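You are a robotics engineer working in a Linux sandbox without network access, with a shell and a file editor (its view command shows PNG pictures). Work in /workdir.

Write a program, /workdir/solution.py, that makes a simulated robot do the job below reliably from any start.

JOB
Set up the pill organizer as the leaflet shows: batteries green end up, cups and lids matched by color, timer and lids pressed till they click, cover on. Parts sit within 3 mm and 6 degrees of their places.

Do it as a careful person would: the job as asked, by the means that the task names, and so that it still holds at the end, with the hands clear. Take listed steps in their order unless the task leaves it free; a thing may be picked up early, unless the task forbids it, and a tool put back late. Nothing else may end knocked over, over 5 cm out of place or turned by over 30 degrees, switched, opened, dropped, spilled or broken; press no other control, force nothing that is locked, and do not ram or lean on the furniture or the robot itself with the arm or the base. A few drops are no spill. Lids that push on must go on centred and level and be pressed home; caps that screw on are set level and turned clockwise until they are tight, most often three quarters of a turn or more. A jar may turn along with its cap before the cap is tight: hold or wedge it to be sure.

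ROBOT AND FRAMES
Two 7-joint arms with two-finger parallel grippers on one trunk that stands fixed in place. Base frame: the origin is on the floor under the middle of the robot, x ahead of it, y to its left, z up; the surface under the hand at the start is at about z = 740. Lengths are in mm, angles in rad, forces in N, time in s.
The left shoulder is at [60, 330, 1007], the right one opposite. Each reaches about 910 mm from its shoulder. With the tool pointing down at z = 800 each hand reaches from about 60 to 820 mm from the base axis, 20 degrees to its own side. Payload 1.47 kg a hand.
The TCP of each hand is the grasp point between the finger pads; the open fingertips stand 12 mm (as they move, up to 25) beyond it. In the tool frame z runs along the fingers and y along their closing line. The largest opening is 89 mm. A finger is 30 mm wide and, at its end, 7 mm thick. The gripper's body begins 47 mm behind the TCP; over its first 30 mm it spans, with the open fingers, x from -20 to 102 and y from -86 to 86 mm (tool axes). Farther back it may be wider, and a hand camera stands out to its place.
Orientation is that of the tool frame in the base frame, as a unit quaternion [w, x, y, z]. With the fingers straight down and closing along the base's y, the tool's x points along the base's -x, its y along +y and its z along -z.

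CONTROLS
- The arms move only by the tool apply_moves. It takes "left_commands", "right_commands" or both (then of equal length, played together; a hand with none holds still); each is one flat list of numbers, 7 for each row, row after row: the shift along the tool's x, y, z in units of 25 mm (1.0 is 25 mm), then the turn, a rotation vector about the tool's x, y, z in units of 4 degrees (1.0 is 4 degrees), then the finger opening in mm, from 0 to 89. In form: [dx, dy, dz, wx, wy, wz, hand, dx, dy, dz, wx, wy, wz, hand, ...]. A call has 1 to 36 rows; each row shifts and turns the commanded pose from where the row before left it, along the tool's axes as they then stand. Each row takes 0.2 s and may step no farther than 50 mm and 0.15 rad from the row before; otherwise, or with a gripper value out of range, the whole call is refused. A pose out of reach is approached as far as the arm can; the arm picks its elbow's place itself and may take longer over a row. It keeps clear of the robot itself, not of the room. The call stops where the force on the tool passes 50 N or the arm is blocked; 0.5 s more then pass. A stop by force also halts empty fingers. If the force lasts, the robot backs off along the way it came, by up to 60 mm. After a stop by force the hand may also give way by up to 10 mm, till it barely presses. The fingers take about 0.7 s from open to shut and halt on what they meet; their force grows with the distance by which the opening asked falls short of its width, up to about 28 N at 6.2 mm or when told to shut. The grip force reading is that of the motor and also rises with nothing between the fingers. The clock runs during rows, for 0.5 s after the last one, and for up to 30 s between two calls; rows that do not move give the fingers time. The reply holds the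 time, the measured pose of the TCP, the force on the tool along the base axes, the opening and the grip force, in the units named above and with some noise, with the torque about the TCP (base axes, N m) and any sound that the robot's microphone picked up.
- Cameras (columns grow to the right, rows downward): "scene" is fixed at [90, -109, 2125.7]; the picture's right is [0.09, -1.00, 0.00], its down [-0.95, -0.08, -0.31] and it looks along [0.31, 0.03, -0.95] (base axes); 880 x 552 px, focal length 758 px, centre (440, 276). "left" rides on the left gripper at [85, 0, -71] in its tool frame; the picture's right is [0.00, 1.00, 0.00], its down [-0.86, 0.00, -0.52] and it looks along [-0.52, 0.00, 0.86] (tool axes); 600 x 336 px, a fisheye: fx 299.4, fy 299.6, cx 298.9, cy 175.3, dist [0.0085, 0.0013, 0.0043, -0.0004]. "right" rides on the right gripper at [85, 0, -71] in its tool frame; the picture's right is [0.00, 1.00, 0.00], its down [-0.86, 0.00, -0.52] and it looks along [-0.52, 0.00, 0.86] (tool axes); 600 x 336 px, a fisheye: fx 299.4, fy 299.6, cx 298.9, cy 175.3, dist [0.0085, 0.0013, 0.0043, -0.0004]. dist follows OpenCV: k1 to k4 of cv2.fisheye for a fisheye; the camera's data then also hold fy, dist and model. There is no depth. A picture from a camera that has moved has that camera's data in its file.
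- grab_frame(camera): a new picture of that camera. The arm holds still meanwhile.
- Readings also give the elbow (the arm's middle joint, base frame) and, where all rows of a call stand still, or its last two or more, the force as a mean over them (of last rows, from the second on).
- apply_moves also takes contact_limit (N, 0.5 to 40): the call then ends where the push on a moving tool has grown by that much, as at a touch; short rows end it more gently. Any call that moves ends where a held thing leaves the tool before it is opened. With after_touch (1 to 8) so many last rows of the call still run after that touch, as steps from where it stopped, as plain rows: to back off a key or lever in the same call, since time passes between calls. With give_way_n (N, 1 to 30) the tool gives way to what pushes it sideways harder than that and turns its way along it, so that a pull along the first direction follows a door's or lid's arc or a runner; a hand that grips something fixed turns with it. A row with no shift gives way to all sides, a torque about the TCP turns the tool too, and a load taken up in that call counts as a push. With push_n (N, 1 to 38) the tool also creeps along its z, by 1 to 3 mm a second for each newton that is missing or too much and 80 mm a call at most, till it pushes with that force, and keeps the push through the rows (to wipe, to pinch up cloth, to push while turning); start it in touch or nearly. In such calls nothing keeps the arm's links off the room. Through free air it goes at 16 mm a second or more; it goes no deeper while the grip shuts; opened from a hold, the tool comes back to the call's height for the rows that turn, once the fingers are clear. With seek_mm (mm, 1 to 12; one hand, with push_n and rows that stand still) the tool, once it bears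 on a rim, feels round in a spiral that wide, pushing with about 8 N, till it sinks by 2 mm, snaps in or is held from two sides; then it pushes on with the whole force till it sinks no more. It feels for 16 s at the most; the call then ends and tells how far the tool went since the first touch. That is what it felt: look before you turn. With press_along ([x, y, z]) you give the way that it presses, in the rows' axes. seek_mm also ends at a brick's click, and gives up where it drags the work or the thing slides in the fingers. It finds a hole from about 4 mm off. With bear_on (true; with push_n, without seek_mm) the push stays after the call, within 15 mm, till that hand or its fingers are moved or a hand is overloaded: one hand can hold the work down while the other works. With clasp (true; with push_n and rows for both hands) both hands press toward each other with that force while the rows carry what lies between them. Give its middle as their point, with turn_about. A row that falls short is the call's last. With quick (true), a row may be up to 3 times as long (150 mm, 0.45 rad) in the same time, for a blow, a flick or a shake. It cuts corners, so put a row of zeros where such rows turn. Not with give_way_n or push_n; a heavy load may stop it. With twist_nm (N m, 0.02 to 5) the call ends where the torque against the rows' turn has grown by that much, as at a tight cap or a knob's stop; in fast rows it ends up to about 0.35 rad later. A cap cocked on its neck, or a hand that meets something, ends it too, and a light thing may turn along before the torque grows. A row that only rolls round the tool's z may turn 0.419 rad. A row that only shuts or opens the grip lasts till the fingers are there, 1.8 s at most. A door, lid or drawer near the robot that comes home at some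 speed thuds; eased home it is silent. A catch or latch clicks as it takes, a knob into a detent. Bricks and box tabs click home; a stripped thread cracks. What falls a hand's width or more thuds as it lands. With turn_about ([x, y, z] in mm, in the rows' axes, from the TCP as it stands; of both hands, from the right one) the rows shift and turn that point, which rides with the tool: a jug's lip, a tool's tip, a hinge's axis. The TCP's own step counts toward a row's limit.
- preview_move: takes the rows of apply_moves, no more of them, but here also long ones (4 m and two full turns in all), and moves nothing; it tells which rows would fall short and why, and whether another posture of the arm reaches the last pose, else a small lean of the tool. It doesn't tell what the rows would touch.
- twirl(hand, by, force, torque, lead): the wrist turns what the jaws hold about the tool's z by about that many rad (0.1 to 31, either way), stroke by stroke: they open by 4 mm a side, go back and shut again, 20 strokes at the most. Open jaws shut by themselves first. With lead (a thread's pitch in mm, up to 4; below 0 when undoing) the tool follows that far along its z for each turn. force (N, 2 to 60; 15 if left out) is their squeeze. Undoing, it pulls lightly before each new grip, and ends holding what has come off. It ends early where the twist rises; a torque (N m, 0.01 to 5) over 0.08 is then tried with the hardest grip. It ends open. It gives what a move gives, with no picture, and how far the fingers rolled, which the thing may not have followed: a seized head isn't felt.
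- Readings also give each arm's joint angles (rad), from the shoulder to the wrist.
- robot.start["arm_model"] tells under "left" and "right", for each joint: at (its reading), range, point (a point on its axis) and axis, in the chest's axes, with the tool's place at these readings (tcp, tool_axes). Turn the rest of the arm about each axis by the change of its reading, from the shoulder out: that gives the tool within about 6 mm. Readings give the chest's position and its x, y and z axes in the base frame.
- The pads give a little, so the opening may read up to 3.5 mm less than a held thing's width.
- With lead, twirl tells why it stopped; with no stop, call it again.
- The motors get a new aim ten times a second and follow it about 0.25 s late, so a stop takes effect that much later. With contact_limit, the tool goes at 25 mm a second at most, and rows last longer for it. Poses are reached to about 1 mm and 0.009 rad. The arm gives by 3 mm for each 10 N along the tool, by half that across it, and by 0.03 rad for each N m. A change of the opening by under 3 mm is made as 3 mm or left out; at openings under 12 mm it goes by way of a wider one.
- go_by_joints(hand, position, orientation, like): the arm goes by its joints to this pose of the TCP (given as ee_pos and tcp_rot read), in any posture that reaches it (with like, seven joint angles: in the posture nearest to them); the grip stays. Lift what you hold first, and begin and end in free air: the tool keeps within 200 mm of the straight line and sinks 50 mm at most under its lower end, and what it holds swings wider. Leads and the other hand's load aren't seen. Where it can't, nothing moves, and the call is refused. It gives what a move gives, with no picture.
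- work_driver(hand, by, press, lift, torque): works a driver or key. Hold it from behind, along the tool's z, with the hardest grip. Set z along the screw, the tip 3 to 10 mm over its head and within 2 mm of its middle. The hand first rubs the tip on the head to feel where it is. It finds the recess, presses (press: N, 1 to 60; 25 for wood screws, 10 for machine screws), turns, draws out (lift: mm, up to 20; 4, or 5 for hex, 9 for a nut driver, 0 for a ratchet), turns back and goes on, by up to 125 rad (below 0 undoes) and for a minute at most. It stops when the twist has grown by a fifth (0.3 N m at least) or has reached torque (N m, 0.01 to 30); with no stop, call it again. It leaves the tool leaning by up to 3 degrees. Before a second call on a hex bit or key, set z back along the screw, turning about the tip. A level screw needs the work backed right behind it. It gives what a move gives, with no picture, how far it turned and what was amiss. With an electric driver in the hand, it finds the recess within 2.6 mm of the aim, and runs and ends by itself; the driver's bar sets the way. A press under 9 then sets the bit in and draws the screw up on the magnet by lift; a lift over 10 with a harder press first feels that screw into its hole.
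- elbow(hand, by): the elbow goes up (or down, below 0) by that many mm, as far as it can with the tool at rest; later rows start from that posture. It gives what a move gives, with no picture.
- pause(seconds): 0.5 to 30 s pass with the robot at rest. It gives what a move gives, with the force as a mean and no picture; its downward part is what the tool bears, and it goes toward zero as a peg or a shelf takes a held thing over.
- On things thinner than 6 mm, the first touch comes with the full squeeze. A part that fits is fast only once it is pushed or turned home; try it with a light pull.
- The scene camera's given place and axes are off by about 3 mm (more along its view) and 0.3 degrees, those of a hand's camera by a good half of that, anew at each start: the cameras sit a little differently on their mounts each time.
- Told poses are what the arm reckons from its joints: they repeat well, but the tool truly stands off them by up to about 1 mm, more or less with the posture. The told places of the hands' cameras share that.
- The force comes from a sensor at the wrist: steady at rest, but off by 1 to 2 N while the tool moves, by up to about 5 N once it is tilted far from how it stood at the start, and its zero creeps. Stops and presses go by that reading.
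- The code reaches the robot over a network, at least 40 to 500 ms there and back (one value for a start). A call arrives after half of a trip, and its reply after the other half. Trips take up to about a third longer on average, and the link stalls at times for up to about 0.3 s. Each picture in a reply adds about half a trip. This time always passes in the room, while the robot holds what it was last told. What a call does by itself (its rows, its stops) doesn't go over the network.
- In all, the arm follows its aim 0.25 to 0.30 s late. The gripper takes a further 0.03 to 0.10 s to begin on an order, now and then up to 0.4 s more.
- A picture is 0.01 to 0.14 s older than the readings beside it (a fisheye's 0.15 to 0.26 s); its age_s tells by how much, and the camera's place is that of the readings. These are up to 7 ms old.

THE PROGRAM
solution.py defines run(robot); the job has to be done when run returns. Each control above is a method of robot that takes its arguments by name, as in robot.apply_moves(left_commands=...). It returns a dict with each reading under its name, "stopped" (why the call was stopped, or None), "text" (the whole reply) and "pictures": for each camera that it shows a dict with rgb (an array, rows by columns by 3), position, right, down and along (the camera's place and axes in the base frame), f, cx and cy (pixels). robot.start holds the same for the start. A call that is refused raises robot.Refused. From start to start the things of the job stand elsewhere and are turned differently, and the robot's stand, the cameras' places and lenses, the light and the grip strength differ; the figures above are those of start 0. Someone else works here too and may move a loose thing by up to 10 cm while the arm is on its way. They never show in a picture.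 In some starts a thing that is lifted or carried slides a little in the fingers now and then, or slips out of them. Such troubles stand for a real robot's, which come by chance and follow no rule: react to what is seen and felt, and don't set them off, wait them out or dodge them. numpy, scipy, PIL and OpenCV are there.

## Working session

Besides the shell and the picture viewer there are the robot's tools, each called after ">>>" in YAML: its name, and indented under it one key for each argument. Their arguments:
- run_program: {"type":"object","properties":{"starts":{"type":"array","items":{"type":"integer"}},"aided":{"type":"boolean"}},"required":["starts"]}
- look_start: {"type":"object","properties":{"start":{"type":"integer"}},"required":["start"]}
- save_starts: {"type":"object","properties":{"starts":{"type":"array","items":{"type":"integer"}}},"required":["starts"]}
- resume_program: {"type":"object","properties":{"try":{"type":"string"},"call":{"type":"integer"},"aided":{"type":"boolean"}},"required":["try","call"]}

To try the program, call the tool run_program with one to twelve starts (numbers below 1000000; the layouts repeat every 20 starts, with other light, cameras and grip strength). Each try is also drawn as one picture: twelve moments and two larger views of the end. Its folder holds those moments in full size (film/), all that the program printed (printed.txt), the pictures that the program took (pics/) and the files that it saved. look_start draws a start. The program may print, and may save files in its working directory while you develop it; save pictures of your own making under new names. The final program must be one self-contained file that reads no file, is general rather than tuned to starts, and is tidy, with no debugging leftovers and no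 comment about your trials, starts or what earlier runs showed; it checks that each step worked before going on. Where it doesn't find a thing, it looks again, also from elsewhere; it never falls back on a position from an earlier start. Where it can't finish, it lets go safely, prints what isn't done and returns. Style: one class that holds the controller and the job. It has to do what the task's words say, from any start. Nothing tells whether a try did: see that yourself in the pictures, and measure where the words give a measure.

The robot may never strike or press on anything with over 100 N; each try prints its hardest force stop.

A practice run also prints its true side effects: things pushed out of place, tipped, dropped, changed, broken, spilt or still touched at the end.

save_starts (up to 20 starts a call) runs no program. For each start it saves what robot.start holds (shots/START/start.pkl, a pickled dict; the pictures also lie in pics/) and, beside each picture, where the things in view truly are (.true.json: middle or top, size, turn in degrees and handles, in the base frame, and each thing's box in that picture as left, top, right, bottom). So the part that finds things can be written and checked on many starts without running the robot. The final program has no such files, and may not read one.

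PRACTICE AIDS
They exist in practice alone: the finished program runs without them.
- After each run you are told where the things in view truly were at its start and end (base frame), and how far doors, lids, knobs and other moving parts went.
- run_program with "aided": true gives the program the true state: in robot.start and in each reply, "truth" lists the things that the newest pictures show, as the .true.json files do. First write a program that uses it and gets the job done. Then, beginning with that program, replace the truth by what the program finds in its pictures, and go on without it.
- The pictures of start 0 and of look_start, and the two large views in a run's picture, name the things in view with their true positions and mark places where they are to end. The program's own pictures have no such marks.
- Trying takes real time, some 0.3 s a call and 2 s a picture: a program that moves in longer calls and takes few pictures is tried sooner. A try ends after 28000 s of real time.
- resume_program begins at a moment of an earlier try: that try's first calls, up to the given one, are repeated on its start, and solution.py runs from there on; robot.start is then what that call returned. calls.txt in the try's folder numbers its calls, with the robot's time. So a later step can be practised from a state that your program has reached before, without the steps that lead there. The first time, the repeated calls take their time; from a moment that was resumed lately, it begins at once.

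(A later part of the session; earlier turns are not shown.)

```bash
cd /workdir && wc -l src/* && cat src/a_head.py src/b_vision.py
```

```text
  126 src/a_head.py
  226 src/b_vision.py
  183 src/c_find.py
  106 src/c_stray.py
  158 src/d_plan.py
  446 src/e_job.py
 1245 total
"""Sets up the pill organizer: batteries, timer, cups, lids and cover, in the leaflet's order.

Everything is found in the hand cameras' pictures by fitting the outlines of the parts, which
are all stacks of round pieces. Lengths are in mm, angles in rad and hues in degrees.
"""
import colorsys
import itertools
from types import SimpleNamespace

import cv2
import numpy as np
from scipy.optimize import linear_sum_assignment
from scipy.spatial.transform import Rotation

HANDS = ("left", "right")
UP = np.array([0.0, 0.0, 1.0])
TABLE = 740.0

# The days' colours, clockwise round the base: name, hue, half the range of hues, saturation, value.
DAYS = (("red", 2, 13, 0.9, 0.65), ("orange", 23, 15, 0.9, 0.8), ("yellow", 50, 19, 0.85, 0.8),
        ("green", 114, 24, 0.85, 0.5), ("blue", 229, 20, 0.85, 0.6), ("purple", 272, 25, 0.8, 0.55),
        ("pink", 328, 26, 0.5, 0.85))
LIME = ("lime", 82, 20, 0.7, 0.6)
TEAL = ("teal", 146, 24, 0.65, 0.45)
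WHITE, GREY, METAL, BLACK = ((level,) * 3 for level in (0.9, 0.7, 0.5, 0.12))

# Each kind of part: its radius and height, the radius where it is gripped, how far below its top the
# fingers reach, the height of its underside over the base's plate once it is in place, how far above
# that it meets the rim that it has to pass, and the lean from which it surely falls back upright.
KINDS = {
    "battery": SimpleNamespace(radius=7.0, height=50.5, grip=7.0, bite=12.0, seat=0.0, entry=30.0, lean=0.1),
    "timer": SimpleNamespace(radius=24.4, height=35.0, grip=24.2, bite=16.0, seat=22.0, entry=29.0, lean=0.6),
    "cup": SimpleNamespace(radius=19.0, height=30.0, grip=19.0, bite=14.0, seat=0.0, entry=7.0, lean=0.6),
    "lid": SimpleNamespace(radius=20.0, height=14.0, grip=20.0, bite=8.0, seat=24.0, entry=7.0, lean=1.15),
    "cover": SimpleNamespace(radius=93.5, height=88.0, grip=13.7, bite=14.0, seat=0.0, entry=58.0, lean=0.3),
}
PLATE_RADIUS, PLATE_HEIGHT, RING_CIRCLE, TUBE_OFFSET, DOT_OFFSET = 107.5, 14.0, 66.0, 10.0, 12.5
LEAFLET_WIDTH, LEAFLET_HEIGHT, LEAFLET_LEAN = 420.0, 300.0, np.radians(29)


# ---------------------------------------------------------------------------------- shapes

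def turned(vector):
    return Rotation.from_rotvec(vector).as_matrix()


def unit(vectors):
    return vectors / (np.linalg.norm(vectors, axis=-1, keepdims=True) + 1e-12)


def changed(record, **fields):
    return SimpleNamespace(**{**vars(record), **fields})


def paint(colour):
    return colorsys.hsv_to_rgb(colour[1] / 360, colour[3], colour[4])


def piece(outer, low, high, rgb, inner=0.0, x=0.0, y=0.0):
    """A solid or hollow cylinder along the z axis of the body that it belongs to."""
    return [x, y, outer, inner, low, high, *rgb]


def make_part(kind, day, middle, axes=np.eye(3)):
    """A part, with its origin in its middle. Cups and lids have a day, and so a colour."""
    if kind == "battery":
        pieces = [piece(6.9, -25.2, 10, BLACK), piece(7.1, 10, 23.6, paint(LIME)), piece(7, 23.6, 23.8, METAL)]
    elif kind == "timer":
        pieces = [piece(24.4, -16.8, 15.9, WHITE), piece(5, 15.9, 16.2, paint(TEAL), x=DOT_OFFSET)]
    elif kind == "cup":
        pieces = [piece(18.8, -14.2, 15, paint(DAYS[day]))]
    elif kind == "lid":
        pieces = [piece(19.75, -2.1, 5.8, paint(DAYS[day])), piece(15.5, -7, -2.1, paint(DAYS[day]))]
    else:
        pieces = [piece(14.2, 23, 41.9, paint(TEAL))]
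    return SimpleNamespace(kind=kind, day=day, pieces=np.array(pieces), p=np.array(middle, float), R=axes)


def seat_offset(kind, index):
    """Where a part's middle belongs, in the frame of the base: x points to the first day."""
    z = KINDS[kind].seat + KINDS[kind].height / 2
    if kind in ("cup", "lid"):
        angle = -2 * np.pi * index / len(DAYS)
        return np.array([RING_CIRCLE * np.cos(angle), RING_CIRCLE * np.sin(angle), z])
    return np.array([0.0, TUBE_OFFSET * (1 - 2 * index) if kind == "battery" else 0.0, z])


def part_in_seat(base, step):
    """The part of a step (kind, index) where it belongs, less the timer's dot, which may be anywhere."""
    part = make_part(*step, base.p + base.R @ seat_offset(*step), base.R)
    return changed(part, pieces=part.pieces[:1 if part.kind == "timer" else None])


def make_base(p, axes, seated):
    """The base, with its origin on its plate, and the parts of the steps that are done."""
    pieces = [piece(PLATE_RADIUS, -PLATE_HEIGHT, 0, WHITE), piece(24.3, 0, 22, BLACK), piece(21, 22, 30, BLACK)]
    for day, colour in enumerate(DAYS):
        x, y, _ = seat_offset("cup", day)
        pieces.append(piece(22.4, 0, 7, paint(colour), 19.55, x, y))
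    for step in seated:
        part = part_in_seat(SimpleNamespace(p=np.zeros(3), R=np.eye(3)), step)
        pieces.extend(part.pieces + np.r_[part.p[:2], 0, 0, part.p[2], part.p[2], 0, 0, 0])
    return SimpleNamespace(kind="base", pieces=np.array(pieces), p=p, R=axes)


def fingertip(opening):
    """How far the fingertips stand beyond the TCP."""
    return np.sqrt(55.0 ** 2 - (opening / 2 - 9) ** 2) - 30.04


def box_surface(xs, ys, zs, spacing):
    grids = [np.linspace(a, b, int(np.ceil(abs(b - a) / spacing)) + 1) for a, b in (xs, ys, zs)]
    points = np.stack(np.meshgrid(*grids, indexing="ij"), -1)
    inside = np.zeros(points.shape[:3], bool)
    inside[1:-1, 1:-1, 1:-1] = True
    return points[~inside]


def finger_boxes(opening, margin=0.0):
    """Points on the boxes that hold the two fingers, in the tool frame."""
    tip, half = fingertip(opening), opening / 2
    steps = ((0, 20, 7), (20, 40, 12), (40, 53, 19), (53, 68, 33))
    return [box_surface((-15 - margin, 15 + margin), (side * (half - margin), side * (half + thick + margin)),
                        (tip - far, tip - near + margin), 7)
            for near, far, thick in steps for side in (-1, 1)]


# ---------------------------------------------------------------------------------- pictures

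def camera_axes(picture):
    u, _, v = np.linalg.svd(np.array([picture["right"], picture["down"], picture["along"]], float).T)
    return u @ v


def make_view(picture, tcp, opening, mount, correction):
    """A white-balanced fisheye picture with the poses of its camera and of the tool."""
    rgb = np.asarray(picture["rgb"], np.float32) / 255
    sample = rgb[::3, ::3].reshape(-1, 3)
    high, low = sample.max(1), sample.min(1)
    neutral = sample[(high > 0.35) & (high < 0.96) & (high - low < 0.25 * high)]
    if len(neutral) > 100:
        rgb = rgb / np.median(neutral / neutral.mean(1, keepdims=True), 0)
    axes = camera_axes(picture)
    tool = SimpleNamespace(p=np.array(tcp, float), R=axes @ mount.R.T)
    view = SimpleNamespace(p=tool.p + tool.R @ mount.p, R=axes, tool=tool, k=np.array(picture["dist"]),
                           f=np.array([picture["f"], picture["fy"]]), c=np.array([picture["cx"], picture["cy"]]),
                           tones=tones(rgb).astype(np.float32),
                           hsv=cv2.cvtColor(cv2.GaussianBlur(rgb, (0, 0), 0.8), cv2.COLOR_RGB2HSV))
    view = remounted(view, correction)
    usable = np.zeros(rgb.shape[:2], np.uint8)
    cv2.circle(usable, (int(view.c[0]), int(view.c[1])), int(1.07 * view.f[0]), 1, -1)
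    usable[:3] = usable[-3:] = usable[:, :3] = usable[:, -3:] = 0
    for box in finger_boxes(opening, 1.5):
        corners = project(view, tool.p + box @ tool.R.T)
        cv2.fillConvexPoly(usable, cv2.convexHull(np.round(corners).astype(np.int32)), 0)
    view.usable = usable > 0
    return view


def remounted(view, correction):
    """The view with its camera shifted and turned on its mount."""
    return changed(view, p=view.p + view.R @ correction[:3], R=view.R @ turned(correction[3:]))


def tones(rgb):
    """Brightness and two colour differences, which count more than it does."""
    return np.asarray(rgb) @ np.array([[0.33, 1.0, 0.58], [0.45, -1.0, 0.58], [0.22, 0.0, -1.16]])


def lens(view, angle):
    square = angle * angle
    return 1 + square * (view.k[0] + square * (view.k[1] + square * (view.k[2] + square * view.k[3])))


def project(view, points):
    local = (points - view.p) @ view.R
    across = np.hypot(local[..., 0], local[..., 1]) + 1e-9
    angle = np.arctan2(across, local[..., 2])
    return local[..., :2] * (angle * lens(view, np.minimum(angle, 1.5)) / across)[..., None] * view.f + view.c


def rays(view, pixels):
    offset = (pixels - view.c) / view.f
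    radius = np.hypot(offset[..., :1], offset[..., 1:]) + 1e-9
    angle = radius
    for _ in range(4):
        angle = radius / lens(view, np.minimum(angle, 1.5))
    return np.concatenate([offset * np.sin(angle) / radius, np.cos(angle)], -1) @ view.R.T


def at_height(view, pixels, z):
    """The points of a level plane that these pixels show."""
    directions = rays(view, pixels)
    return view.p + directions * (z - view.p[2]) / np.minimum(directions[..., 2:], -1e-3)


def sample(image, pixels):
    return cv2.remap(image.astype(np.float32, copy=False), pixels.astype(np.float32), None, cv2.INTER_LINEAR)


def is_usable(view, pixels):
    columns, rows = np.round(pixels[..., 0]).astype(int), np.round(pixels[..., 1]).astype(int)
    return view.usable[rows.clip(0, view.usable.shape[0] - 1), columns.clip(0, view.usable.shape[1] - 1)]


def hue_gap(a, b):
    return (a - b + 180) % 360 - 180


def colourful(view, floor=0.22):
    saturation, value = view.hsv[..., 1], view.hsv[..., 2]
    return view.usable & (saturation * value > floor * (value + 0.12))


def coloured(view, colour):
    return colourful(view) & (np.abs(hue_gap(view.hsv[..., 0], colour[1])) < colour[2])


# ---------------------------------------------------------------------------------- outline fitting

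def depths(origins, directions, body):
    """How far each ray goes till it meets each piece of a body; infinitely far where it misses."""
    x, y, outer, inner, low, high = body.pieces[:, :6].T
    start, (dx, dy, dz) = ((np.atleast_2d(vectors) @ body.R).T[:, :, None] for vectors in (origins - body.p, directions))
    flat = dx * dx + dy * dy + 1e-12
    nearest = (dx * (x - start[0]) + dy * (y - start[1])) / flat
    miss = ((x - start[0]) ** 2 + (y - start[1]) ** 2) / flat - nearest ** 2
    wall, bore = (np.sqrt(np.maximum(radius ** 2 / flat - miss, 0)) for radius in (outer, inner))
    first, second = (low - start[2]) / (dz + 1e-12), (high - start[2]) / (dz + 1e-12)
    enter = np.maximum(nearest - wall, np.minimum(first, second))
    leave = np.minimum(nearest + wall, np.maximum(first, second))
    enter = np.where(np.abs(enter - nearest) < bore, nearest + bore, enter)
    return np.where((enter < leave) & (enter > 0), enter, np.inf)


def first_hit(origin, directions, bodies):
    """For each ray the number of the piece that it meets first, counted through all bodies, or -1."""
    reach = np.hstack([depths(origin, directions, body) for body in bodies])
    return np.where(np.isfinite(reach.min(1)), reach.argmin(1), -1)


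def palette_of(bodies):
    """The colours of the bodies' pieces, with the table's at the end."""
    return np.vstack([body.pieces[:, 6:] for body in bodies] + [GREY])


def outline(view, body, others=()):
    """The visible points of a body's outline, their normals in the picture and the change of tone there."""
    eye = (view.p - body.p) @ body.R
    points, tangents, owners = [], [], []
    for number, (x, y, outer, inner, low, high) in enumerate(body.pieces[:, :6]):
        for radius, z in itertools.product((outer, inner) if inner else (outer,), (low, high)):
            angles = np.linspace(0, 2 * np.pi, int(np.clip(2.5 * radius, 24, 100)), endpoint=False)
            cos, sin = np.cos(angles), np.sin(angles)
            points.append(np.stack([x + radius * cos, y + radius * sin, np.full_like(cos, z)], 1))
            tangents.append(np.stack([-sin, cos, 0 * cos], 1))
            owners.append(np.full(len(cos), number))
        distance, heights = np.hypot(eye[0] - x, eye[1] - y), np.arange(low + 2, high - 1, 2.5)
        for side in (-1, 1) if distance > 1.2 * outer else ():
            angle = np.arctan2(eye[1] - y, eye[0] - x) + side * np.arccos(outer / distance)
            points.append([x + outer * np.cos(angle), y + outer * np.sin(angle), 0] + heights[:, None] * UP)
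            tangents.append(np.tile(UP, (len(heights), 1)))
            owners.append(np.full(len(heights), number))
    points, tangents, owners = np.vstack(points), np.vstack(tangents), np.concatenate(owners)
    pixels = project(view, body.p + points @ body.R.T)
    normals = unit(project(view, body.p + (points + 0.1 * tangents) @ body.R.T) - pixels)[:, ::-1] * [1, -1]
    keep = np.flatnonzero(is_usable(view, pixels + 2 * normals) & is_usable(view, pixels - 2 * normals))
    bodies = [body, *others]

    def beside(step):
        return first_hit(view.p, rays(view, pixels[keep] + step * normals[keep]), bodies)

    behind, ahead = beside(-0.15), beside(0.15)
    edge = (behind != ahead) & ((behind == owners[keep]) | (ahead == owners[keep]))
    keep, behind, ahead = keep[edge], behind[edge], ahead[edge]
    palette = tones(palette_of(bodies))
    change = palette[ahead] - palette[behind]
    clear = (beside(-2) == behind) & (beside(2) == ahead) & (np.linalg.norm(change, axis=1) > 0.1)
    return SimpleNamespace(points=points[keep[clear]], normals=normals[keep[clear]], change=change[clear])


def find_edges(view, pixels, edge, reach):
    """How far along its normal each point's edge lies in the picture, and its strength for the light there."""
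    steps = np.arange(-reach - 1, reach + 1.01, 0.25)
    line = pixels[:, None] + edge.normals[:, None] * steps[:, None]
    profile, steps = sample(view.tones, line), steps[4:-4]
    slope = (profile[:, 8:] - profile[:, :-8]) * unit(edge.change)[:, None]
    brightness = np.where(np.abs(edge.change[:, :1]) < 0.3, np.abs(slope[..., 0]), slope[..., 0])
    response = (brightness + slope[..., 1] + slope[..., 2]) * is_usable(view, line[:, 4:-4])
    best = (response * (1 - 0.3 * np.abs(steps) / reach)).argmax(1)
    strength = response[np.arange(len(best)), best]
    weight = np.maximum(response - 0.6 * strength[:, None], 0) * (np.abs(steps - steps[best][:, None]) < 1.6)
    light = np.minimum(profile[..., 0].mean(1) * 1.5 + 0.15, 1)
    return (weight * steps).sum(1) / (weight.sum(1) + 1e-9), strength / light


def support(views, body, others=(), within=1.3):
    """The share of a body's outline that the pictures show where it should be, and its point count."""
    found = total = 0
    for view in views:
        edge = outline(view, body, others)
        if len(edge.points):
            offset, strength = find_edges(view, project(view, body.p + edge.points @ body.R.T), edge, within + 2)
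            found += np.sum((np.abs(offset) < within) & (strength > 0.045))
            total += len(offset)
    return found / (total + 8), total


def fit(views, body, freedom, others=(), reaches=(8, 4, 2.5, 2.5), frame=np.eye(3)):
    """Moves a body till its outline lies on the pictures' edges.

    freedom tells how far it may be off along and round the three axes of frame, and may go on
    with the same for the camera's mount. The result carries its score and the mount's correction.
    """
    freedom = np.pad(np.array(freedom, float), (0, 12 - len(freedom)))
    free, values = freedom > 0, np.zeros(np.count_nonzero(freedom))

    def posed(values):
        change = np.zeros(12)
        change[free] = values * freedom[free]
        return changed(body, p=body.p + frame @ change[:3], R=turned(frame @ change[3:6]) @ body.R,
                       correction=change[6:])

    def pixels_of(view, moved, edge):
        return project(remounted(view, moved.correction) if free[6] else view, moved.p + edge.points @ moved.R.T)

    for reach in reaches:
        moved, seen = posed(values), []
        for view in views:
            edge = outline(remounted(view, moved.correction), moved, others)
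            if len(edge.points) >= 6:
                seen.append((view, edge))
        if not seen:
            break
        nudged = [posed(values + nudge) for nudge in 0.01 * np.eye(len(values))]
        offsets, weights, slopes = [], [], []
        for view, edge in seen:
            pixels = pixels_of(view, moved, edge)
            offset, strength = find_edges(view, pixels, edge, reach)
            offsets.append(offset)
            weights.append(np.clip(strength / 0.2, 0, 1) ** 2)
            slopes.append([((pixels_of(view, other, edge) - pixels) * edge.normals).sum(1) / 0.01 for other in nudged])
        offsets, weights, slopes = np.concatenate(offsets), np.concatenate(weights), np.hstack(slopes)
        step = np.zeros(len(values))
        for tolerance in np.geomspace(reach, reach / 5, 8):
            weighted = slopes * weights / (1 + ((offsets - step @ slopes) / tolerance) ** 2)
            step = np.linalg.solve(weighted @ slopes.T + np.eye(len(values)), weighted @ offsets - values)
        values = values + step
    moved = posed(values)
    moved.score, moved.count = support([remounted(view, moved.correction) for view in views], moved, others)
    return moved
```

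```bash
cd /workdir && cat src/c_find.py src/c_stray.py
```

```text
# ---------------------------------------------------------------------------------- finding things

def level_grid(xs, ys, z):
    return np.stack([*np.meshgrid(xs, ys, indexing="ij"), np.full((len(xs), len(ys)), z)], -1)


def mean_over_views(views, images, points):
    """The mean of what the views that see these points show there, and how many views do."""
    total = count = 0
    for view, image in zip(views, images):
        pixels = project(view, points)
        seen = is_usable(view, pixels)
        total, count = total + sample(image, pixels) * seen, count + seen
    return total / np.maximum(count, 1), count


def find_base(views, seated, others=()):
    """Looks for the circle of the seven colours and fits the base to it."""
    cell, margin = 3.0, 24
    xs, ys = np.arange(200, 950, cell), np.arange(-450, 400, cell)
    disc = cv2.GaussianBlur(cv2.circle(np.zeros((25, 25), np.float32), (12, 12), 8, 1, -1), (0, 0), 1.2)
    presence = []
    for day, colour in enumerate(DAYS):
        z = TABLE + PLATE_HEIGHT + (17 if ("cup", day) in seated else 4)
        share, _ = mean_over_views(views, [coloured(view, colour) for view in views], level_grid(xs, ys, z))
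        presence.append(np.sqrt(np.abs(cv2.filter2D(share, -1, disc / disc.sum()))))
    best = (-1, None, None)
    for yaw in np.radians(np.arange(0, 360, 3)):
        axes, score = turned(UP * yaw), 0
        for day, image in enumerate(presence):
            i, j = np.round((axes @ seat_offset("cup", day))[:2] / cell).astype(int) + margin
            score = score + np.sqrt(image[i:i + len(xs) - 2 * margin, j:j + len(ys) - 2 * margin])
        i, j = np.unravel_index(score.argmax(), score.shape)
        if score[i, j] > best[0]:
            best = (score[i, j], np.array([xs[i + margin], ys[j + margin], TABLE + PLATE_HEIGHT]), axes)
    return fit(views, make_base(best[1], best[2], seated), (8, 8, 0, 0, 0, 0.1), others, (10, 6, 4, 3))


def find_leaflet(views, base):
    """Sweeps a leaning plane till the views agree on its print; gives the faces of the space it takes."""
    textures = []
    for view in views:
        grey = view.tones[..., 0]
        textures.append(np.clip(cv2.GaussianBlur(grey, (0, 0), 1.8) - cv2.GaussianBlur(grey, (0, 0), 5), -0.1, 0.1))
    feet, sideways, upward = np.arange(110, 380, 4.0), np.arange(-330, 330, 5.0), np.arange(15, 150, 8.0)
    best = (-np.inf,)
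    for yaw in np.radians(np.arange(-15, 15.1, 1.5)):
        back, along, _ = turned(UP * yaw).T
        slope = back * np.sin(LEAFLET_LEAN) + UP * np.cos(LEAFLET_LEAN)
        sheet = (sideways[:, None, None] * along + upward[:, None] * slope).reshape(-1, 3)
        points = (base.p - UP * PLATE_HEIGHT + feet[:, None, None] * back + sheet).astype(np.float32)
        layers = []
        for view, texture in zip(views, textures):
            pixels = project(view, points)
            layers.append(sample(texture, pixels) * is_usable(view, pixels))
        agreement = (sum(layers) ** 2 - sum(layer ** 2 for layer in layers)).sum(1)
        if agreement.max() > best[0]:
            best = (agreement.max(), base.p - UP * PLATE_HEIGHT + feet[agreement.argmax()] * back, back, along,
                    points[agreement.argmax()].reshape(len(sideways), -1, 3))
    _, foot, back, along, points = best
    busy, count = mean_over_views(views, [np.abs(texture) for texture in textures], points)
    busy = np.where((count > 0).sum(1) > 3, np.minimum(busy.sum(1) / np.maximum((count > 0).sum(1), 1), 0.02), 0.01)
    window = int(LEAFLET_WIDTH / 5)
    foot = foot + along * sideways[np.convolve(busy, np.ones(window), "valid").argmax() + window // 2]
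    front = UP * np.sin(LEAFLET_LEAN) - back * np.cos(LEAFLET_LEAN)
    half = LEAFLET_WIDTH / 2 + 8
    return [(front, foot), (along, foot + half * along), (-along, foot - half * along),
            (back, foot + 200 * back), (UP, foot + LEAFLET_HEIGHT * np.cos(LEAFLET_LEAN) * UP)]


def find_wall(views, base):
    """The wall that stands along the table's right edge, as the face of the space behind it."""
    xs, ys = np.arange(380, 900, 8.0), np.arange(base.p[1] - 800, base.p[1] - 400, 2.0)
    tone, count = zip(*(mean_over_views(views, [view.tones[..., k] for view in views], level_grid(xs, ys, TABLE))
                        for k in range(3)))
    tone, seen = np.stack(tone, -1), (count[0][:, 4:] > 0) & (count[0][:, 4:] == count[0][:, :-4])
    change = np.minimum(np.linalg.norm(tone[:, 4:] - tone[:, :-4], axis=2), 0.15) * seen
    return [(np.array([0.0, 1.0, 0.0]), np.array([0.0, ys[2 + change.sum(0).argmax()] + 5, 0.0]))]


def outside(faces, points):
    """About how far points are from the convex space that these faces bound; below 0 inside it."""
    return np.max([(points - point) @ normal for normal, point in faces], 0)


def blobs(view, mask, z):
    """The patches of a mask, each with its middle on a level plane, its pixels and its area face on."""
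    count, labels, stats, middles = cv2.connectedComponentsWithStats(mask.astype(np.uint8))
    for number in np.flatnonzero(stats[1:, cv2.CC_STAT_AREA] >= 7) + 1:
        place = at_height(view, middles[number], z)
        scale = np.linalg.norm(place - view.p) / view.f[0]
        yield place, np.argwhere(labels == number)[:, ::-1], stats[number, cv2.CC_STAT_AREA] * scale ** 2


def guesses(view):
    """The parts that the coloured patches of a picture might be."""
    for day, colour in enumerate(DAYS):
        for kind, z in (("cup", TABLE + 15), ("lid", TABLE + 10)):
            for place, _, area in blobs(view, coloured(view, colour), z):
                if 250 < area < 2800:
                    yield [make_part(kind, day, (*place[:2], TABLE + KINDS[kind].height / 2))]
    for place, _, area in blobs(view, coloured(view, LIME), TABLE + 43):
        if 30 < area < 450:
            yield [make_part("battery", None, (*place[:2], TABLE + 25.2))]
    for place, _, area in blobs(view, coloured(view, TEAL), TABLE + 79):
        if 250 < area < 1400:
            yield [make_part("cover", None, (*place[:2], TABLE + 44))]
    for place, _, area in blobs(view, coloured(view, TEAL), TABLE + 35):
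        if 25 < area < 200:
            turns = [turned(UP * yaw) for yaw in np.arange(16) * np.pi / 8]
            yield [make_part("timer", None, place - axes @ [DOT_OFFSET, 0, 17.5], axes) for axes in turns]


def hue_of(views, part):
    """The median hue on a part's largest piece and the share of it that is coloured."""
    _, _, radius, _, low, high = part.pieces[0, :6]
    angles = np.arange(24) * np.pi / 12
    points = [(0.8 * radius * np.cos(a), 0.8 * radius * np.sin(a), z) for a in angles for z in (low + 2, high)]
    hues, total = [], 1
    for view in views:
        pixels = project(view, part.p + np.array(points) @ part.R.T)
        columns, rows = np.round(pixels[is_usable(view, pixels)]).astype(int).T
        hues.extend(view.hsv[rows, columns, 0][colourful(view)[rows, columns]])
        total += len(rows)
    nominal = DAYS[part.day][1]
    return nominal + (np.median(hue_gap(np.array(hues), nominal)) if hues else 180), len(hues) / total


def find_parts(views, barriers, base):
    """The loose parts on the table that the views agree on, the clearest first."""
    def is_open(view, place):
        sight = view.p + np.linspace(0, 1, 30)[:, None] * (place - view.p)
        return (all(outside(faces, sight).min() > 0 for faces in barriers) and np.hypot(*place[:2]) < 1150
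                and np.linalg.norm((place - base.p)[:2]) > PLATE_RADIUS)

    tried, found = [], []
    for view in views:
        for options in guesses(view):
            part = options[0]
            if not is_open(view, part.p) or any(old.kind == part.kind and apart(old, part) < 5 for old in tried):
                continue
            tried.append(part)
            if len(options) > 1:
                part = max(options, key=lambda option: support(views, option, within=3)[0])
            part = fit(views, part, (6, 6, 0, 0, 0, 0.5 * (part.kind == "timer")), reaches=(7, 3.5))
            tried.append(part)
            if part.score > 0.45 and is_open(view, part.p):
                found.append(part)
    parts = []
    for part in sorted(found, key=lambda part: -part.score * (part.count / (part.count + 40))):
        if all(apart(part, other) > 0.7 * (KINDS[part.kind].radius + KINDS[other.kind].radius) for other in parts):
            parts.append(part)
    return parts


def apart(one, other):
    return np.linalg.norm((one.p - other.p)[:2])


def match_days(views, parts, days):
    """Gives each of these days the cup or lid whose hue suits it, and drops the others."""
    hues = [hue_of(views, part) for part in parts]
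    cost = np.array([[(hue_gap(hue, DAYS[day][1]) / DAYS[day][2]) ** 2 + 3 * (1 - part.score) + 2 * max(0.6 - share, 0)
                      for day in days] for part, (hue, share) in zip(parts, hues)]).reshape(len(parts), len(days))
    return [changed(parts[row], day=days[column], pieces=make_part(parts[row].kind, days[column], UP).pieces)
            for row, column in zip(*linear_sum_assignment(np.minimum(cost, 4))) if cost[row, column] < 4]


def find_clutter(views, bodies):
    """Low columns on whatever else is coloured and stands on the table."""
    swollen = [changed(body, pieces=body.pieces + [0, 0, 5, 0, -3, 3, 0, 0, 0]) for body in bodies]
    images = []
    for view in views:
        image = colourful(view, 0.27)
        rows, columns = np.nonzero(image)
        image[rows, columns] = first_hit(view.p, rays(view, np.stack([columns, rows], 1)), swollen) < 0
        images.append(image)
    grid = level_grid(np.arange(200, 1000, 10.0), np.arange(-800, 600, 10.0), TABLE + 18)
    share, _ = mean_over_views(views, images, grid)
    cells = grid[cv2.medianBlur((share > 0.4).astype(np.uint8), 3) > 0]
    return np.array([[x, y, 9.0, 0.0, TABLE + 22] for x, y, _ in cells]).reshape(-1, 5)


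# ---------------------------------------------------------------------------------- parts that lie anyhow

def likeness(hsv, rgb):
    """From 0 to 1, how much pixels look like surfaces of these colours, in whatever light."""
    own = cv2.cvtColor(np.float32(rgb)[None], cv2.COLOR_RGB2HSV)[0]
    hue, saturation, value = np.moveaxis(hsv, -1, 0)
    vivid, dark = np.clip(saturation * value / (value + 0.12) / 0.15 - 0.9, 0, 1), np.clip(2 - value / 0.15, 0, 1)
    tinted = vivid * np.exp(-(hue_gap(hue, own[:, 0]) / 24) ** 2) + 0.4 * dark * (1 - vivid)
    plain = (1 - vivid) * np.where(own[:, 2] < 0.3, 0.4 + 0.6 * dark, 1 - 0.6 * dark)
    return np.where(own[:, 1] > 0.2, tinted, plain)


def gains(view, pixels, part, known):
    """For each pixel its ray, how far that goes among the known things, and how much better than they
    each piece of a part would explain it."""
    directions, hsv = rays(view, pixels), view.hsv[pixels[:, 1], pixels[:, 0]]
    table = (TABLE - view.p[2]) / np.minimum(directions[:, 2:], -1e-3)
    reach = np.hstack([depths(view.p, directions, body) for body in known] + [table])
    before = likeness(hsv, palette_of(known)[reach.argmin(1)])
    return directions, reach.min(1), likeness(hsv[:, None], part.pieces[:, 6:]) - before[:, None]


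def mark_of(part):
    """The number of a part's most colourful piece, and where its middle is on the part."""
    number = np.ptp(part.pieces[:, 6:], axis=1).argmax()
    return number, np.array([*part.pieces[number, :2], part.pieces[number, 4:6].mean()])


def find_spots(views, part, known, barriers, count):
    """The places where the views best agree on a part's colour that nothing known accounts for."""
    images = []
    for view in views:
        image, pixels = np.zeros(view.usable.shape, np.float32), np.argwhere(colourful(view, 0.15))[:, ::-1]
        if len(pixels):
            image[pixels[:, 1], pixels[:, 0]] = np.maximum(gains(view, pixels, part, known)[2][:, mark_of(part)[0]], 0)
        images.append(cv2.GaussianBlur(image, (0, 0), 1.0))
    xs, ys = np.arange(200, 950, 4.0), np.arange(-800, 650, 4.0)
    points, votes = [], []
    for z in TABLE + np.arange(5, 140 if part.kind == "cover" else 90, 7):
        grid = level_grid(xs, ys, z).astype(np.float32)
        share, seen = mean_over_views(views, images, grid)
        vote = share * seen / (seen + 2) * (seen > 1) * np.all([outside(faces, grid) > 0 for faces in barriers], 0)
        points.append(grid[vote > 0.1])
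        votes.append(vote[vote > 0.1])
    points, votes, spots = np.vstack(points), np.concatenate(votes), []
    while len(spots) < count and votes.any():
        distance = np.linalg.norm(points - points[votes.argmax()], axis=1)
        spots.append(np.average(points, 0, votes ** 4 * (distance < 30)))
        votes = votes * (distance > 60)
    return spots


def find_pose(views, part, spot, known, random):
    """The pose of a part whose colour shows at a spot: first by its colours' areas, then by its outline."""
    tables = []
    for view in views:
        size = 62 * view.f[0] / np.linalg.norm(spot - view.p)
        offsets = np.linspace(-size, size, 50 if len(views) > 4 else 70)
        pixels = np.round(project(view, spot) + level_grid(offsets, offsets, 0)[..., :2].reshape(-1, 2)).astype(int)
        pixels = pixels[is_usable(view, pixels)]
        if len(pixels):
            tables.append((np.tile(view.p, (len(pixels), 1)), *gains(view, pixels, part, known)))
    origins, directions, limits, gain = (np.concatenate(column) for column in zip(*tables))
    mark = mark_of(part)[1]

    def posed(place, axes):
        body = changed(part, p=place - axes @ mark, R=axes, place=place)
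        reach = depths(origins, directions, body)
        hit = np.flatnonzero(reach.min(1) < limits)
        body.gain = gain[hit, reach[hit].argmin(1)].sum()
        return body

    def improved(body):
        for spread in np.geomspace(1, 0.12, 60):
            other = posed(body.place + random.normal(0, 4 * spread, 3), turned(random.normal(0, 0.3 * spread, 3)) @ body.R)
            body = other if other.gain > body.gain else body
        return body

    def best(bodies, count, key):
        return sorted(bodies, key=key, reverse=True)[:count]

    turns = Rotation.from_quat(random.normal(size=(200, 4))).as_matrix()
    bodies = [posed(spot + random.normal(0, 3, 3), axes) for axes in turns]
    bodies = best(map(improved, best(bodies, 12, lambda body: body.gain)), 5, lambda body: body.gain)
    if part.kind == "timer":
        bodies = [posed(body.place, axes @ turned(UP * roll)) for body in bodies
                  for axes in (body.R, np.eye(3)) for roll in np.arange(16) * np.pi / 8]
        bodies = best(bodies, 8, lambda body: support(views, body, known, 4)[0])
    elif part.kind != "battery":
        bodies += [posed(body.place, body.R * [1, -1, -1]) for body in bodies]
    bodies = [fit(views, body, (4, 4, 4, 0.2, 0.2, 0.2), known, (8, 5, 3, 2.5)) for body in bodies]
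    most = max(body.gain for body in bodies) + 1e-9
    for body in bodies:
        body.gain = posed(body.p + body.R @ mark, body.R).gain
    body = max(bodies, key=lambda body: body.score + 0.5 * body.gain / abs(most))
    if shows_top(views, body, known) < 0:
        body = fit(views, posed(body.p + body.R @ mark, body.R * [1, -1, -1]), (2, 2, 2, 0.1, 0.1, 0.1), known, (4, 2.5))
    return body


def shows_top(views, part, known):
    """Above 0 if the end of a part that is taken for its top looks like it. A cup's top is open, a lid's bears a word."""
    if part.kind == "cover":
        return part.R[2, 2]
    return 1.0
```

```bash
cd /workdir && cat src/d_plan.py && cat harness.py build.sh
```

```text
# ---------------------------------------------------------------------------------- the hand's poses
# A pose is (x, y, z, yaw, tilt). The fingers always close along a level line; the camera's side of
# the hand faces the yaw, and the tilt swings the fingers towards that side.

YAWS = np.radians(np.arange(-130, 131, 10.0))
TILTS = np.radians(np.arange(-20, 56, 5.0))
ALL_TILTS = np.radians(np.arange(-35, 81, 5.0))
CRUISE = TABLE + 150
HOVER = 55.0


def axes_of(poses):
    cos, sin, upright, lean = np.cos(poses[..., 3]), np.sin(poses[..., 3]), np.cos(poses[..., 4]), np.sin(poses[..., 4])
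    return np.stack([np.stack([upright * cos, upright * sin, lean], -1), np.stack([sin, -cos, 0 * cos], -1),
                     np.stack([lean * cos, lean * sin, -upright], -1)], -1)


def forward_of(pose):
    return np.array([np.cos(pose[3]), np.sin(pose[3]), 0.0])


def shifted(poses, by):
    return poses + np.pad(by, (0, 2))


def between(start, end, step=30.0):
    """Poses from one to another, one for each row, setting out and arriving gently."""
    count = int(np.ceil(max(np.linalg.norm((end - start)[:3]) / step, np.linalg.norm((end - start)[3:]) / 0.088)))
    count = max(count, 3) if np.abs(end - start).max() > 0.002 else 1
    return start + (end - start) * (1 - np.cos(np.pi * np.arange(1, count + 1) / count))[:, None] / 2


def round_about(start, end, centre, radius):
    """Corners that lead from one pose round a circle to just outside of another pose."""
    first, last = (complex(*(pose[:2] - centre[:2])) for pose in (start, end))
    sweep = np.angle(last * first.conjugate())
    shares = np.linspace(0, 1, int(abs(sweep) / 0.7) + 2)[1:]
    places = np.interp(shares, [0, 1], [max(abs(first), radius), radius]) * np.exp(1j * (np.angle(first) + sweep * shares))
    corners = start + shares[:, None] * (end - start)
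    corners[:, :2] = centre[:2] + np.stack([places.real, places.imag], 1)
    return list(corners)


def hand_points(opening):
    """Points on the fingers, the gripper's body, its camera and the wrist, in the tool frame."""
    span = max(opening / 2 + 42, 55)
    boxes = [((-22, 22), (-span, span), (-77, -45)), ((-38, 38), (-55, 55), (-150, -60)),
             ((-62, -38), (-25, 25), (-122, -76)), ((38, 113), (-22, 22), (-102, -60))]
    angles = np.arange(16) * np.pi / 8
    wrist = [(60 * np.cos(angle), 60 * np.sin(angle), z) for angle in angles for z in (-150, -200, -250, -300)]
    return np.vstack([*finger_boxes(opening), *(box_surface(*box, 16) for box in boxes), wrist])


def load_points(held):
    """Points on both ends of a held part, in the tool frame."""
    kind = KINDS[held.kind]
    angles = np.linspace(0, 2 * np.pi, int(12 + kind.radius / 2), endpoint=False)
    circle = np.stack([np.cos(angles), np.sin(angles), 0 * angles], 1)
    return held.p + np.vstack([kind.radius * circle - kind.height / 2 * UP, kind.grip * circle + kind.height / 2 * UP]) @ held.R.T


def tips_at(width, tilt):
    """The point between the fingertips, towards their lower corner, that grips are laid out from."""
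    return np.array([-np.clip(20 * np.sin(tilt), -10, 10), 0, fingertip(width)])


def grip_on(part, tilt):
    """An upright part as it will lie in the tool frame when a hand with this tilt takes it."""
    kind, axes = KINDS[part.kind], axes_of(np.array([0, 0, 0, 0, tilt]))
    return changed(part, p=tips_at(2 * kind.grip, tilt) - (kind.height / 2 - kind.bite) * UP @ axes, R=axes.T,
                   width=2 * kind.grip)


def any_grips_on(part, yaw):
    """The ways to take a part that lies anyhow, by its sides or by its ends, with a hand at this yaw.

    Each has a cost, the hand's pose, the opening to come down with and the part in the tool frame.
    """
    kind, axis = KINDS[part.kind], part.R[:, 2]
    closing = axes_of(np.array([0, 0, 0, yaw, 0]))[:, 1]
    skew, (low, high) = closing @ axis, (part.pieces[0, 4], part.pieces[:, 5].max())
    if abs(skew) < 0.36:
        width, aligned, error = 2 * kind.grip, unit(axis - skew * closing), abs(skew)
        contacts = np.arange(low + 0.5, high, 1.0)[:, None] * aligned
    elif abs(skew) > 0.93 and part.kind != "cover":
        width, aligned, error = kind.height, np.sign(skew) * closing, np.sqrt(1 - min(skew ** 2, 1))
        contacts = np.arange(5 - kind.grip, kind.grip, 1.0)[:, None] * UP
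    else:
        return
    middle = (low + high) / 2
    opening = 2 * kind.grip * np.sqrt(1 - min(skew ** 2, 1)) + (high - low) * abs(skew) + 9
    for tilt, ahead, depth in itertools.product(ALL_TILTS[:20:2], (-16, -8, 0, 8, 16), (-12, -6, -1, 2, 4, 7, 11)):
        pose = np.array([0, 0, 0, yaw, tilt])
        axes, tips = axes_of(pose), tips_at(width, tilt)
        pose[:3] = part.p + middle * axis + ahead * forward_of(pose) - depth * UP - axes @ tips
        centre = (part.p + middle * (axis - aligned) - pose[:3]) @ axes
        x, _, z = (centre + contacts @ axes).T
        hold = np.clip(np.minimum(15 - np.abs(x), np.minimum(tips[2] - z, z - tips[2] + 35)) / 4, 0, 1).sum()
        if hold > 3:
            turn = Rotation.align_vectors([aligned @ axes], [UP])[0].as_matrix()
            yield (6 / hold) ** 2 + (error / 0.2) ** 2, pose, opening, changed(part, p=centre, R=turn, width=width)


def ways_down(held, hand):
    """For each tilt, the cost of letting go of a part with it on the table, and the TCP's height for that.

    It is best left upright or leaning so little that it rights itself, and next best on its side.
    """
    kind, ups = KINDS[held.kind], np.stack([np.sin(ALL_TILTS), 0 * ALL_TILTS, -np.cos(ALL_TILTS)])
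    lean = np.arccos(np.clip(held.R[:, 2] @ ups, -1, 1))
    below = -(load_points(held) @ ups).min(0)
    height = np.maximum(below, 2 - (hand @ ups).min(0))
    fall = height - below
    rights = (lean < kind.lean) & (fall < 22 * kind.lean)
    return np.where(rights, 3 * (lean / kind.lean) ** 2, 14 + ((lean - np.pi / 2) / 0.45) ** 2) + fall / 6, height


def holding_at(held, middle, yaw, tilt):
    """The poses in which the hand holds a part with its middle at this place."""
    poses = np.stack(np.broadcast_arrays(0.0, 0.0, 0.0, yaw, tilt), -1)
    poses[..., :3] = middle - axes_of(poses) @ held.p
    return poses


def columns_of(body):
    """The upright cylinders (x, y, outer and inner radius, top) that a standing body takes up."""
    pieces = body.pieces
    if body.kind == "cover":
        pieces = np.vstack([pieces, piece(KINDS["cover"].radius, -44, 24, GREY)])
    tops = body.p + pieces[:, [0, 1, 5]] @ body.R.T
    return np.column_stack([tops[:, :2], pieces[:, 2:4], tops[:, 2]])


def beside_columns(points, columns):
    """How far each point is, on the level, from each column."""
    distance = np.hypot(points[:, :1] - columns[:, 0], points[:, 1:2] - columns[:, 1])
    return np.maximum(distance - columns[:, 2], np.where(columns[:, 3] > 0, columns[:, 3], -np.inf) - distance)


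def clearance(poses, points, columns, barriers):
    """For each pose, how far points of the tool frame stay from the things on the table."""
    world = poses[:, None, :3] + points @ axes_of(poses).swapaxes(1, 2)
    gaps = np.min([outside(faces, world) for faces in barriers] + [3 * (world[..., 2] - TABLE)], 0).min(1)
    for number, cloud in enumerate(world):
        cloud = cloud[cloud[:, 2] < columns[:, 4].max() + 30]
        extent = np.linalg.norm(cloud[:, :2] - poses[number, :2], axis=1).max(initial=0)
        near = columns[np.hypot(*(columns[:, :2] - poses[number, :2]).T) < columns[:, 2] + extent + 30]
        cloud = cloud[cloud[:, 2] < near[:, 4].max(initial=0) + 30]
        across, above = beside_columns(cloud, near), cloud[:, 2:] - near[:, 4]
        gap = np.where((across > 0) & (above > 0), np.hypot(across, above), np.maximum(across, above))
        gaps[number] = min(gaps[number], gap.min(initial=30))
    return gaps


def crowding(gaps, wanted=9.0):
    return np.where(gaps < 0.5, np.inf, (np.maximum(wanted - gaps, 0) / 3) ** 2)



# ======================= development harness (not part of the final program)
import pickle as _pk, time as _tm, functools as _ft, traceback as _tb
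np.set_printoptions(suppress=True, linewidth=200, precision=2)
_LOG = None; _DEPTH = [0]; _NP = [0]; _T = [0.0]; _NC = [0]
def log(*a):
    if _LOG is not None: print('%6.1f #%d' % (_T[0], _NC[0]), ' ' * _DEPTH[0], *a, file=_LOG, flush=True)
class _Rec:
    def __init__(s, r): s._r = r; s.start = r.start; s.Refused = r.Refused; s.f = open('record.pkl', 'wb'); _pk.dump(('start', {}, dict(r.start)), s.f)
    def __getattr__(s, name):
        def call(**k):
            try: out = getattr(s._r, name)(**k)
            except s.Refused as e:
                log('REFUSED', name, e); raise
            _NC[0] += 1
            _pk.dump((name, k, dict(out)), s.f); s.f.flush()
            if name == 'grab_frame':
                _NP[0] += 1; log('pic', _NP[0], k['camera'])
            else:
                _T[0] = out['time_s']
                h = k.get('hand') or ('left' if 'left_commands' in k else 'right')
                extra = [l for l in out['text'].split('\n') if l and not l.startswith(('left_', 'right_', 'chest', 'time', 'left joints allow', 'right joints allow'))]
                log('.', name[:5], h[0], len(k.get(h + '_commands', [])) // 7, {a: b for a, b in k.items() if a in ('contact_limit', 'push_n', 'seek_mm')} or '', out[h + '_ee_pos'], 'w', out[h + '_gripper_width'], 'F', out[h + '_ft_force'], 'j', np.round(out[h + '_joint angles'], 1), [e[:70] for e in extra] or '')
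            return out
        return call
def _short(x):
    if isinstance(x, SimpleNamespace) and hasattr(x, 'kind'):
        lean = np.degrees(np.arccos(np.clip(abs(x.R[2, 2]), 0, 1)))
        return '%s%s%s l%.1f' % (x.kind, getattr(x, 'day', '') if getattr(x, 'day', None) is not None else '', x.p, lean) + (' s%.2f/%d' % (x.score, x.count) if hasattr(x, 'score') else '')
    if isinstance(x, SimpleNamespace): return 'view'
    if isinstance(x, np.ndarray): return str(x) if x.size < 8 else 'arr%s' % (x.shape,)
    if isinstance(x, (list, tuple)): return '(' + ', '.join(_short(y) for y in x[:6]) + ')'
    if isinstance(x, (float, np.floating)): return '%.2f' % x
    return str(x)
def _wrap(name):
    f = getattr(OrganizerJob, name)
    @_ft.wraps(f)
    def g(self, *a, **k):
        log('>', name, _short(a)); _DEPTH[0] += 1
        try: out = f(self, *a, **k)
        except Exception as e:
            _DEPTH[0] -= 1; log('! ', name, repr(e)); raise
        _DEPTH[0] -= 1
        if out is not None and name not in ('calibrate',): log('<', name, _short(out))
        if name == 'calibrate': log('correction', self.corrections[a[0]][:3], np.degrees(self.corrections[a[0]][3:]))
        if name == 'gauge': log('held', _short(self.held[a[0]]))
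        if name == 'take_stock':
            log('base', _short(self.base), 'clutter', len(self.clutter))
            for p in self.loose: log('  ', _short(p))
        return out
    setattr(OrganizerJob, name, g)
for _n in 'prepare survey take_stock calibrate plan_grasp pick gauge sight place seat lower feel_for_hole let_go inspect clear_hands fit_part straighten_arm'.split() + globals().get('MORE', []):
    if hasattr(OrganizerJob, _n): _wrap(_n)
_fit = fit
def fit(views, body, freedom, *a, **k):
    out = _fit(views, body, freedom, *a, **k)
    if len(views) <= 3 and not _QUIET[0]: log('fit', _short(out), 'd', out.p - body.p)
    return out
_QUIET = [False]
_find_parts = find_parts
def find_parts(*a, **k):
    _QUIET[0] = True
    try: return _find_parts(*a, **k)
    finally: _QUIET[0] = False
def run(robot):
    global _LOG
    _LOG = open('log.txt', 'w'); t = _tm.time()
    try: globals().get('DEV', lambda r: OrganizerJob(r).run())(_Rec(robot))
    except Exception:
        log(_tb.format_exc()); print(_tb.format_exc()[-600:])
    print('sim %.0f s real %.0f s pics %d' % (_T[0], _tm.time() - t, _NP[0]))

def restore(robot, name):
    st = _pk.load(open('/workdir/snaps/%s.pkl' % name, 'rb')); live = robot.start
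    robot.start = st.pop('start'); job = OrganizerJob(robot); vars(job).update(st)
    if 'left_ee_pos' in live: job.state = live
    for hand in HANDS: job.sync(hand)
    _NC[0] = int(name.split('_')[-1])
    return job
#!/bin/bash
# build.sh [final | extra.py]
cd /workdir && cat src/[a-z]_*.py > sol.py
if [ "$1" == final ]; then cp sol.py solution.py; else cat sol.py harness.py $1 > solution.py; fi
python3 -c "import solution"
```

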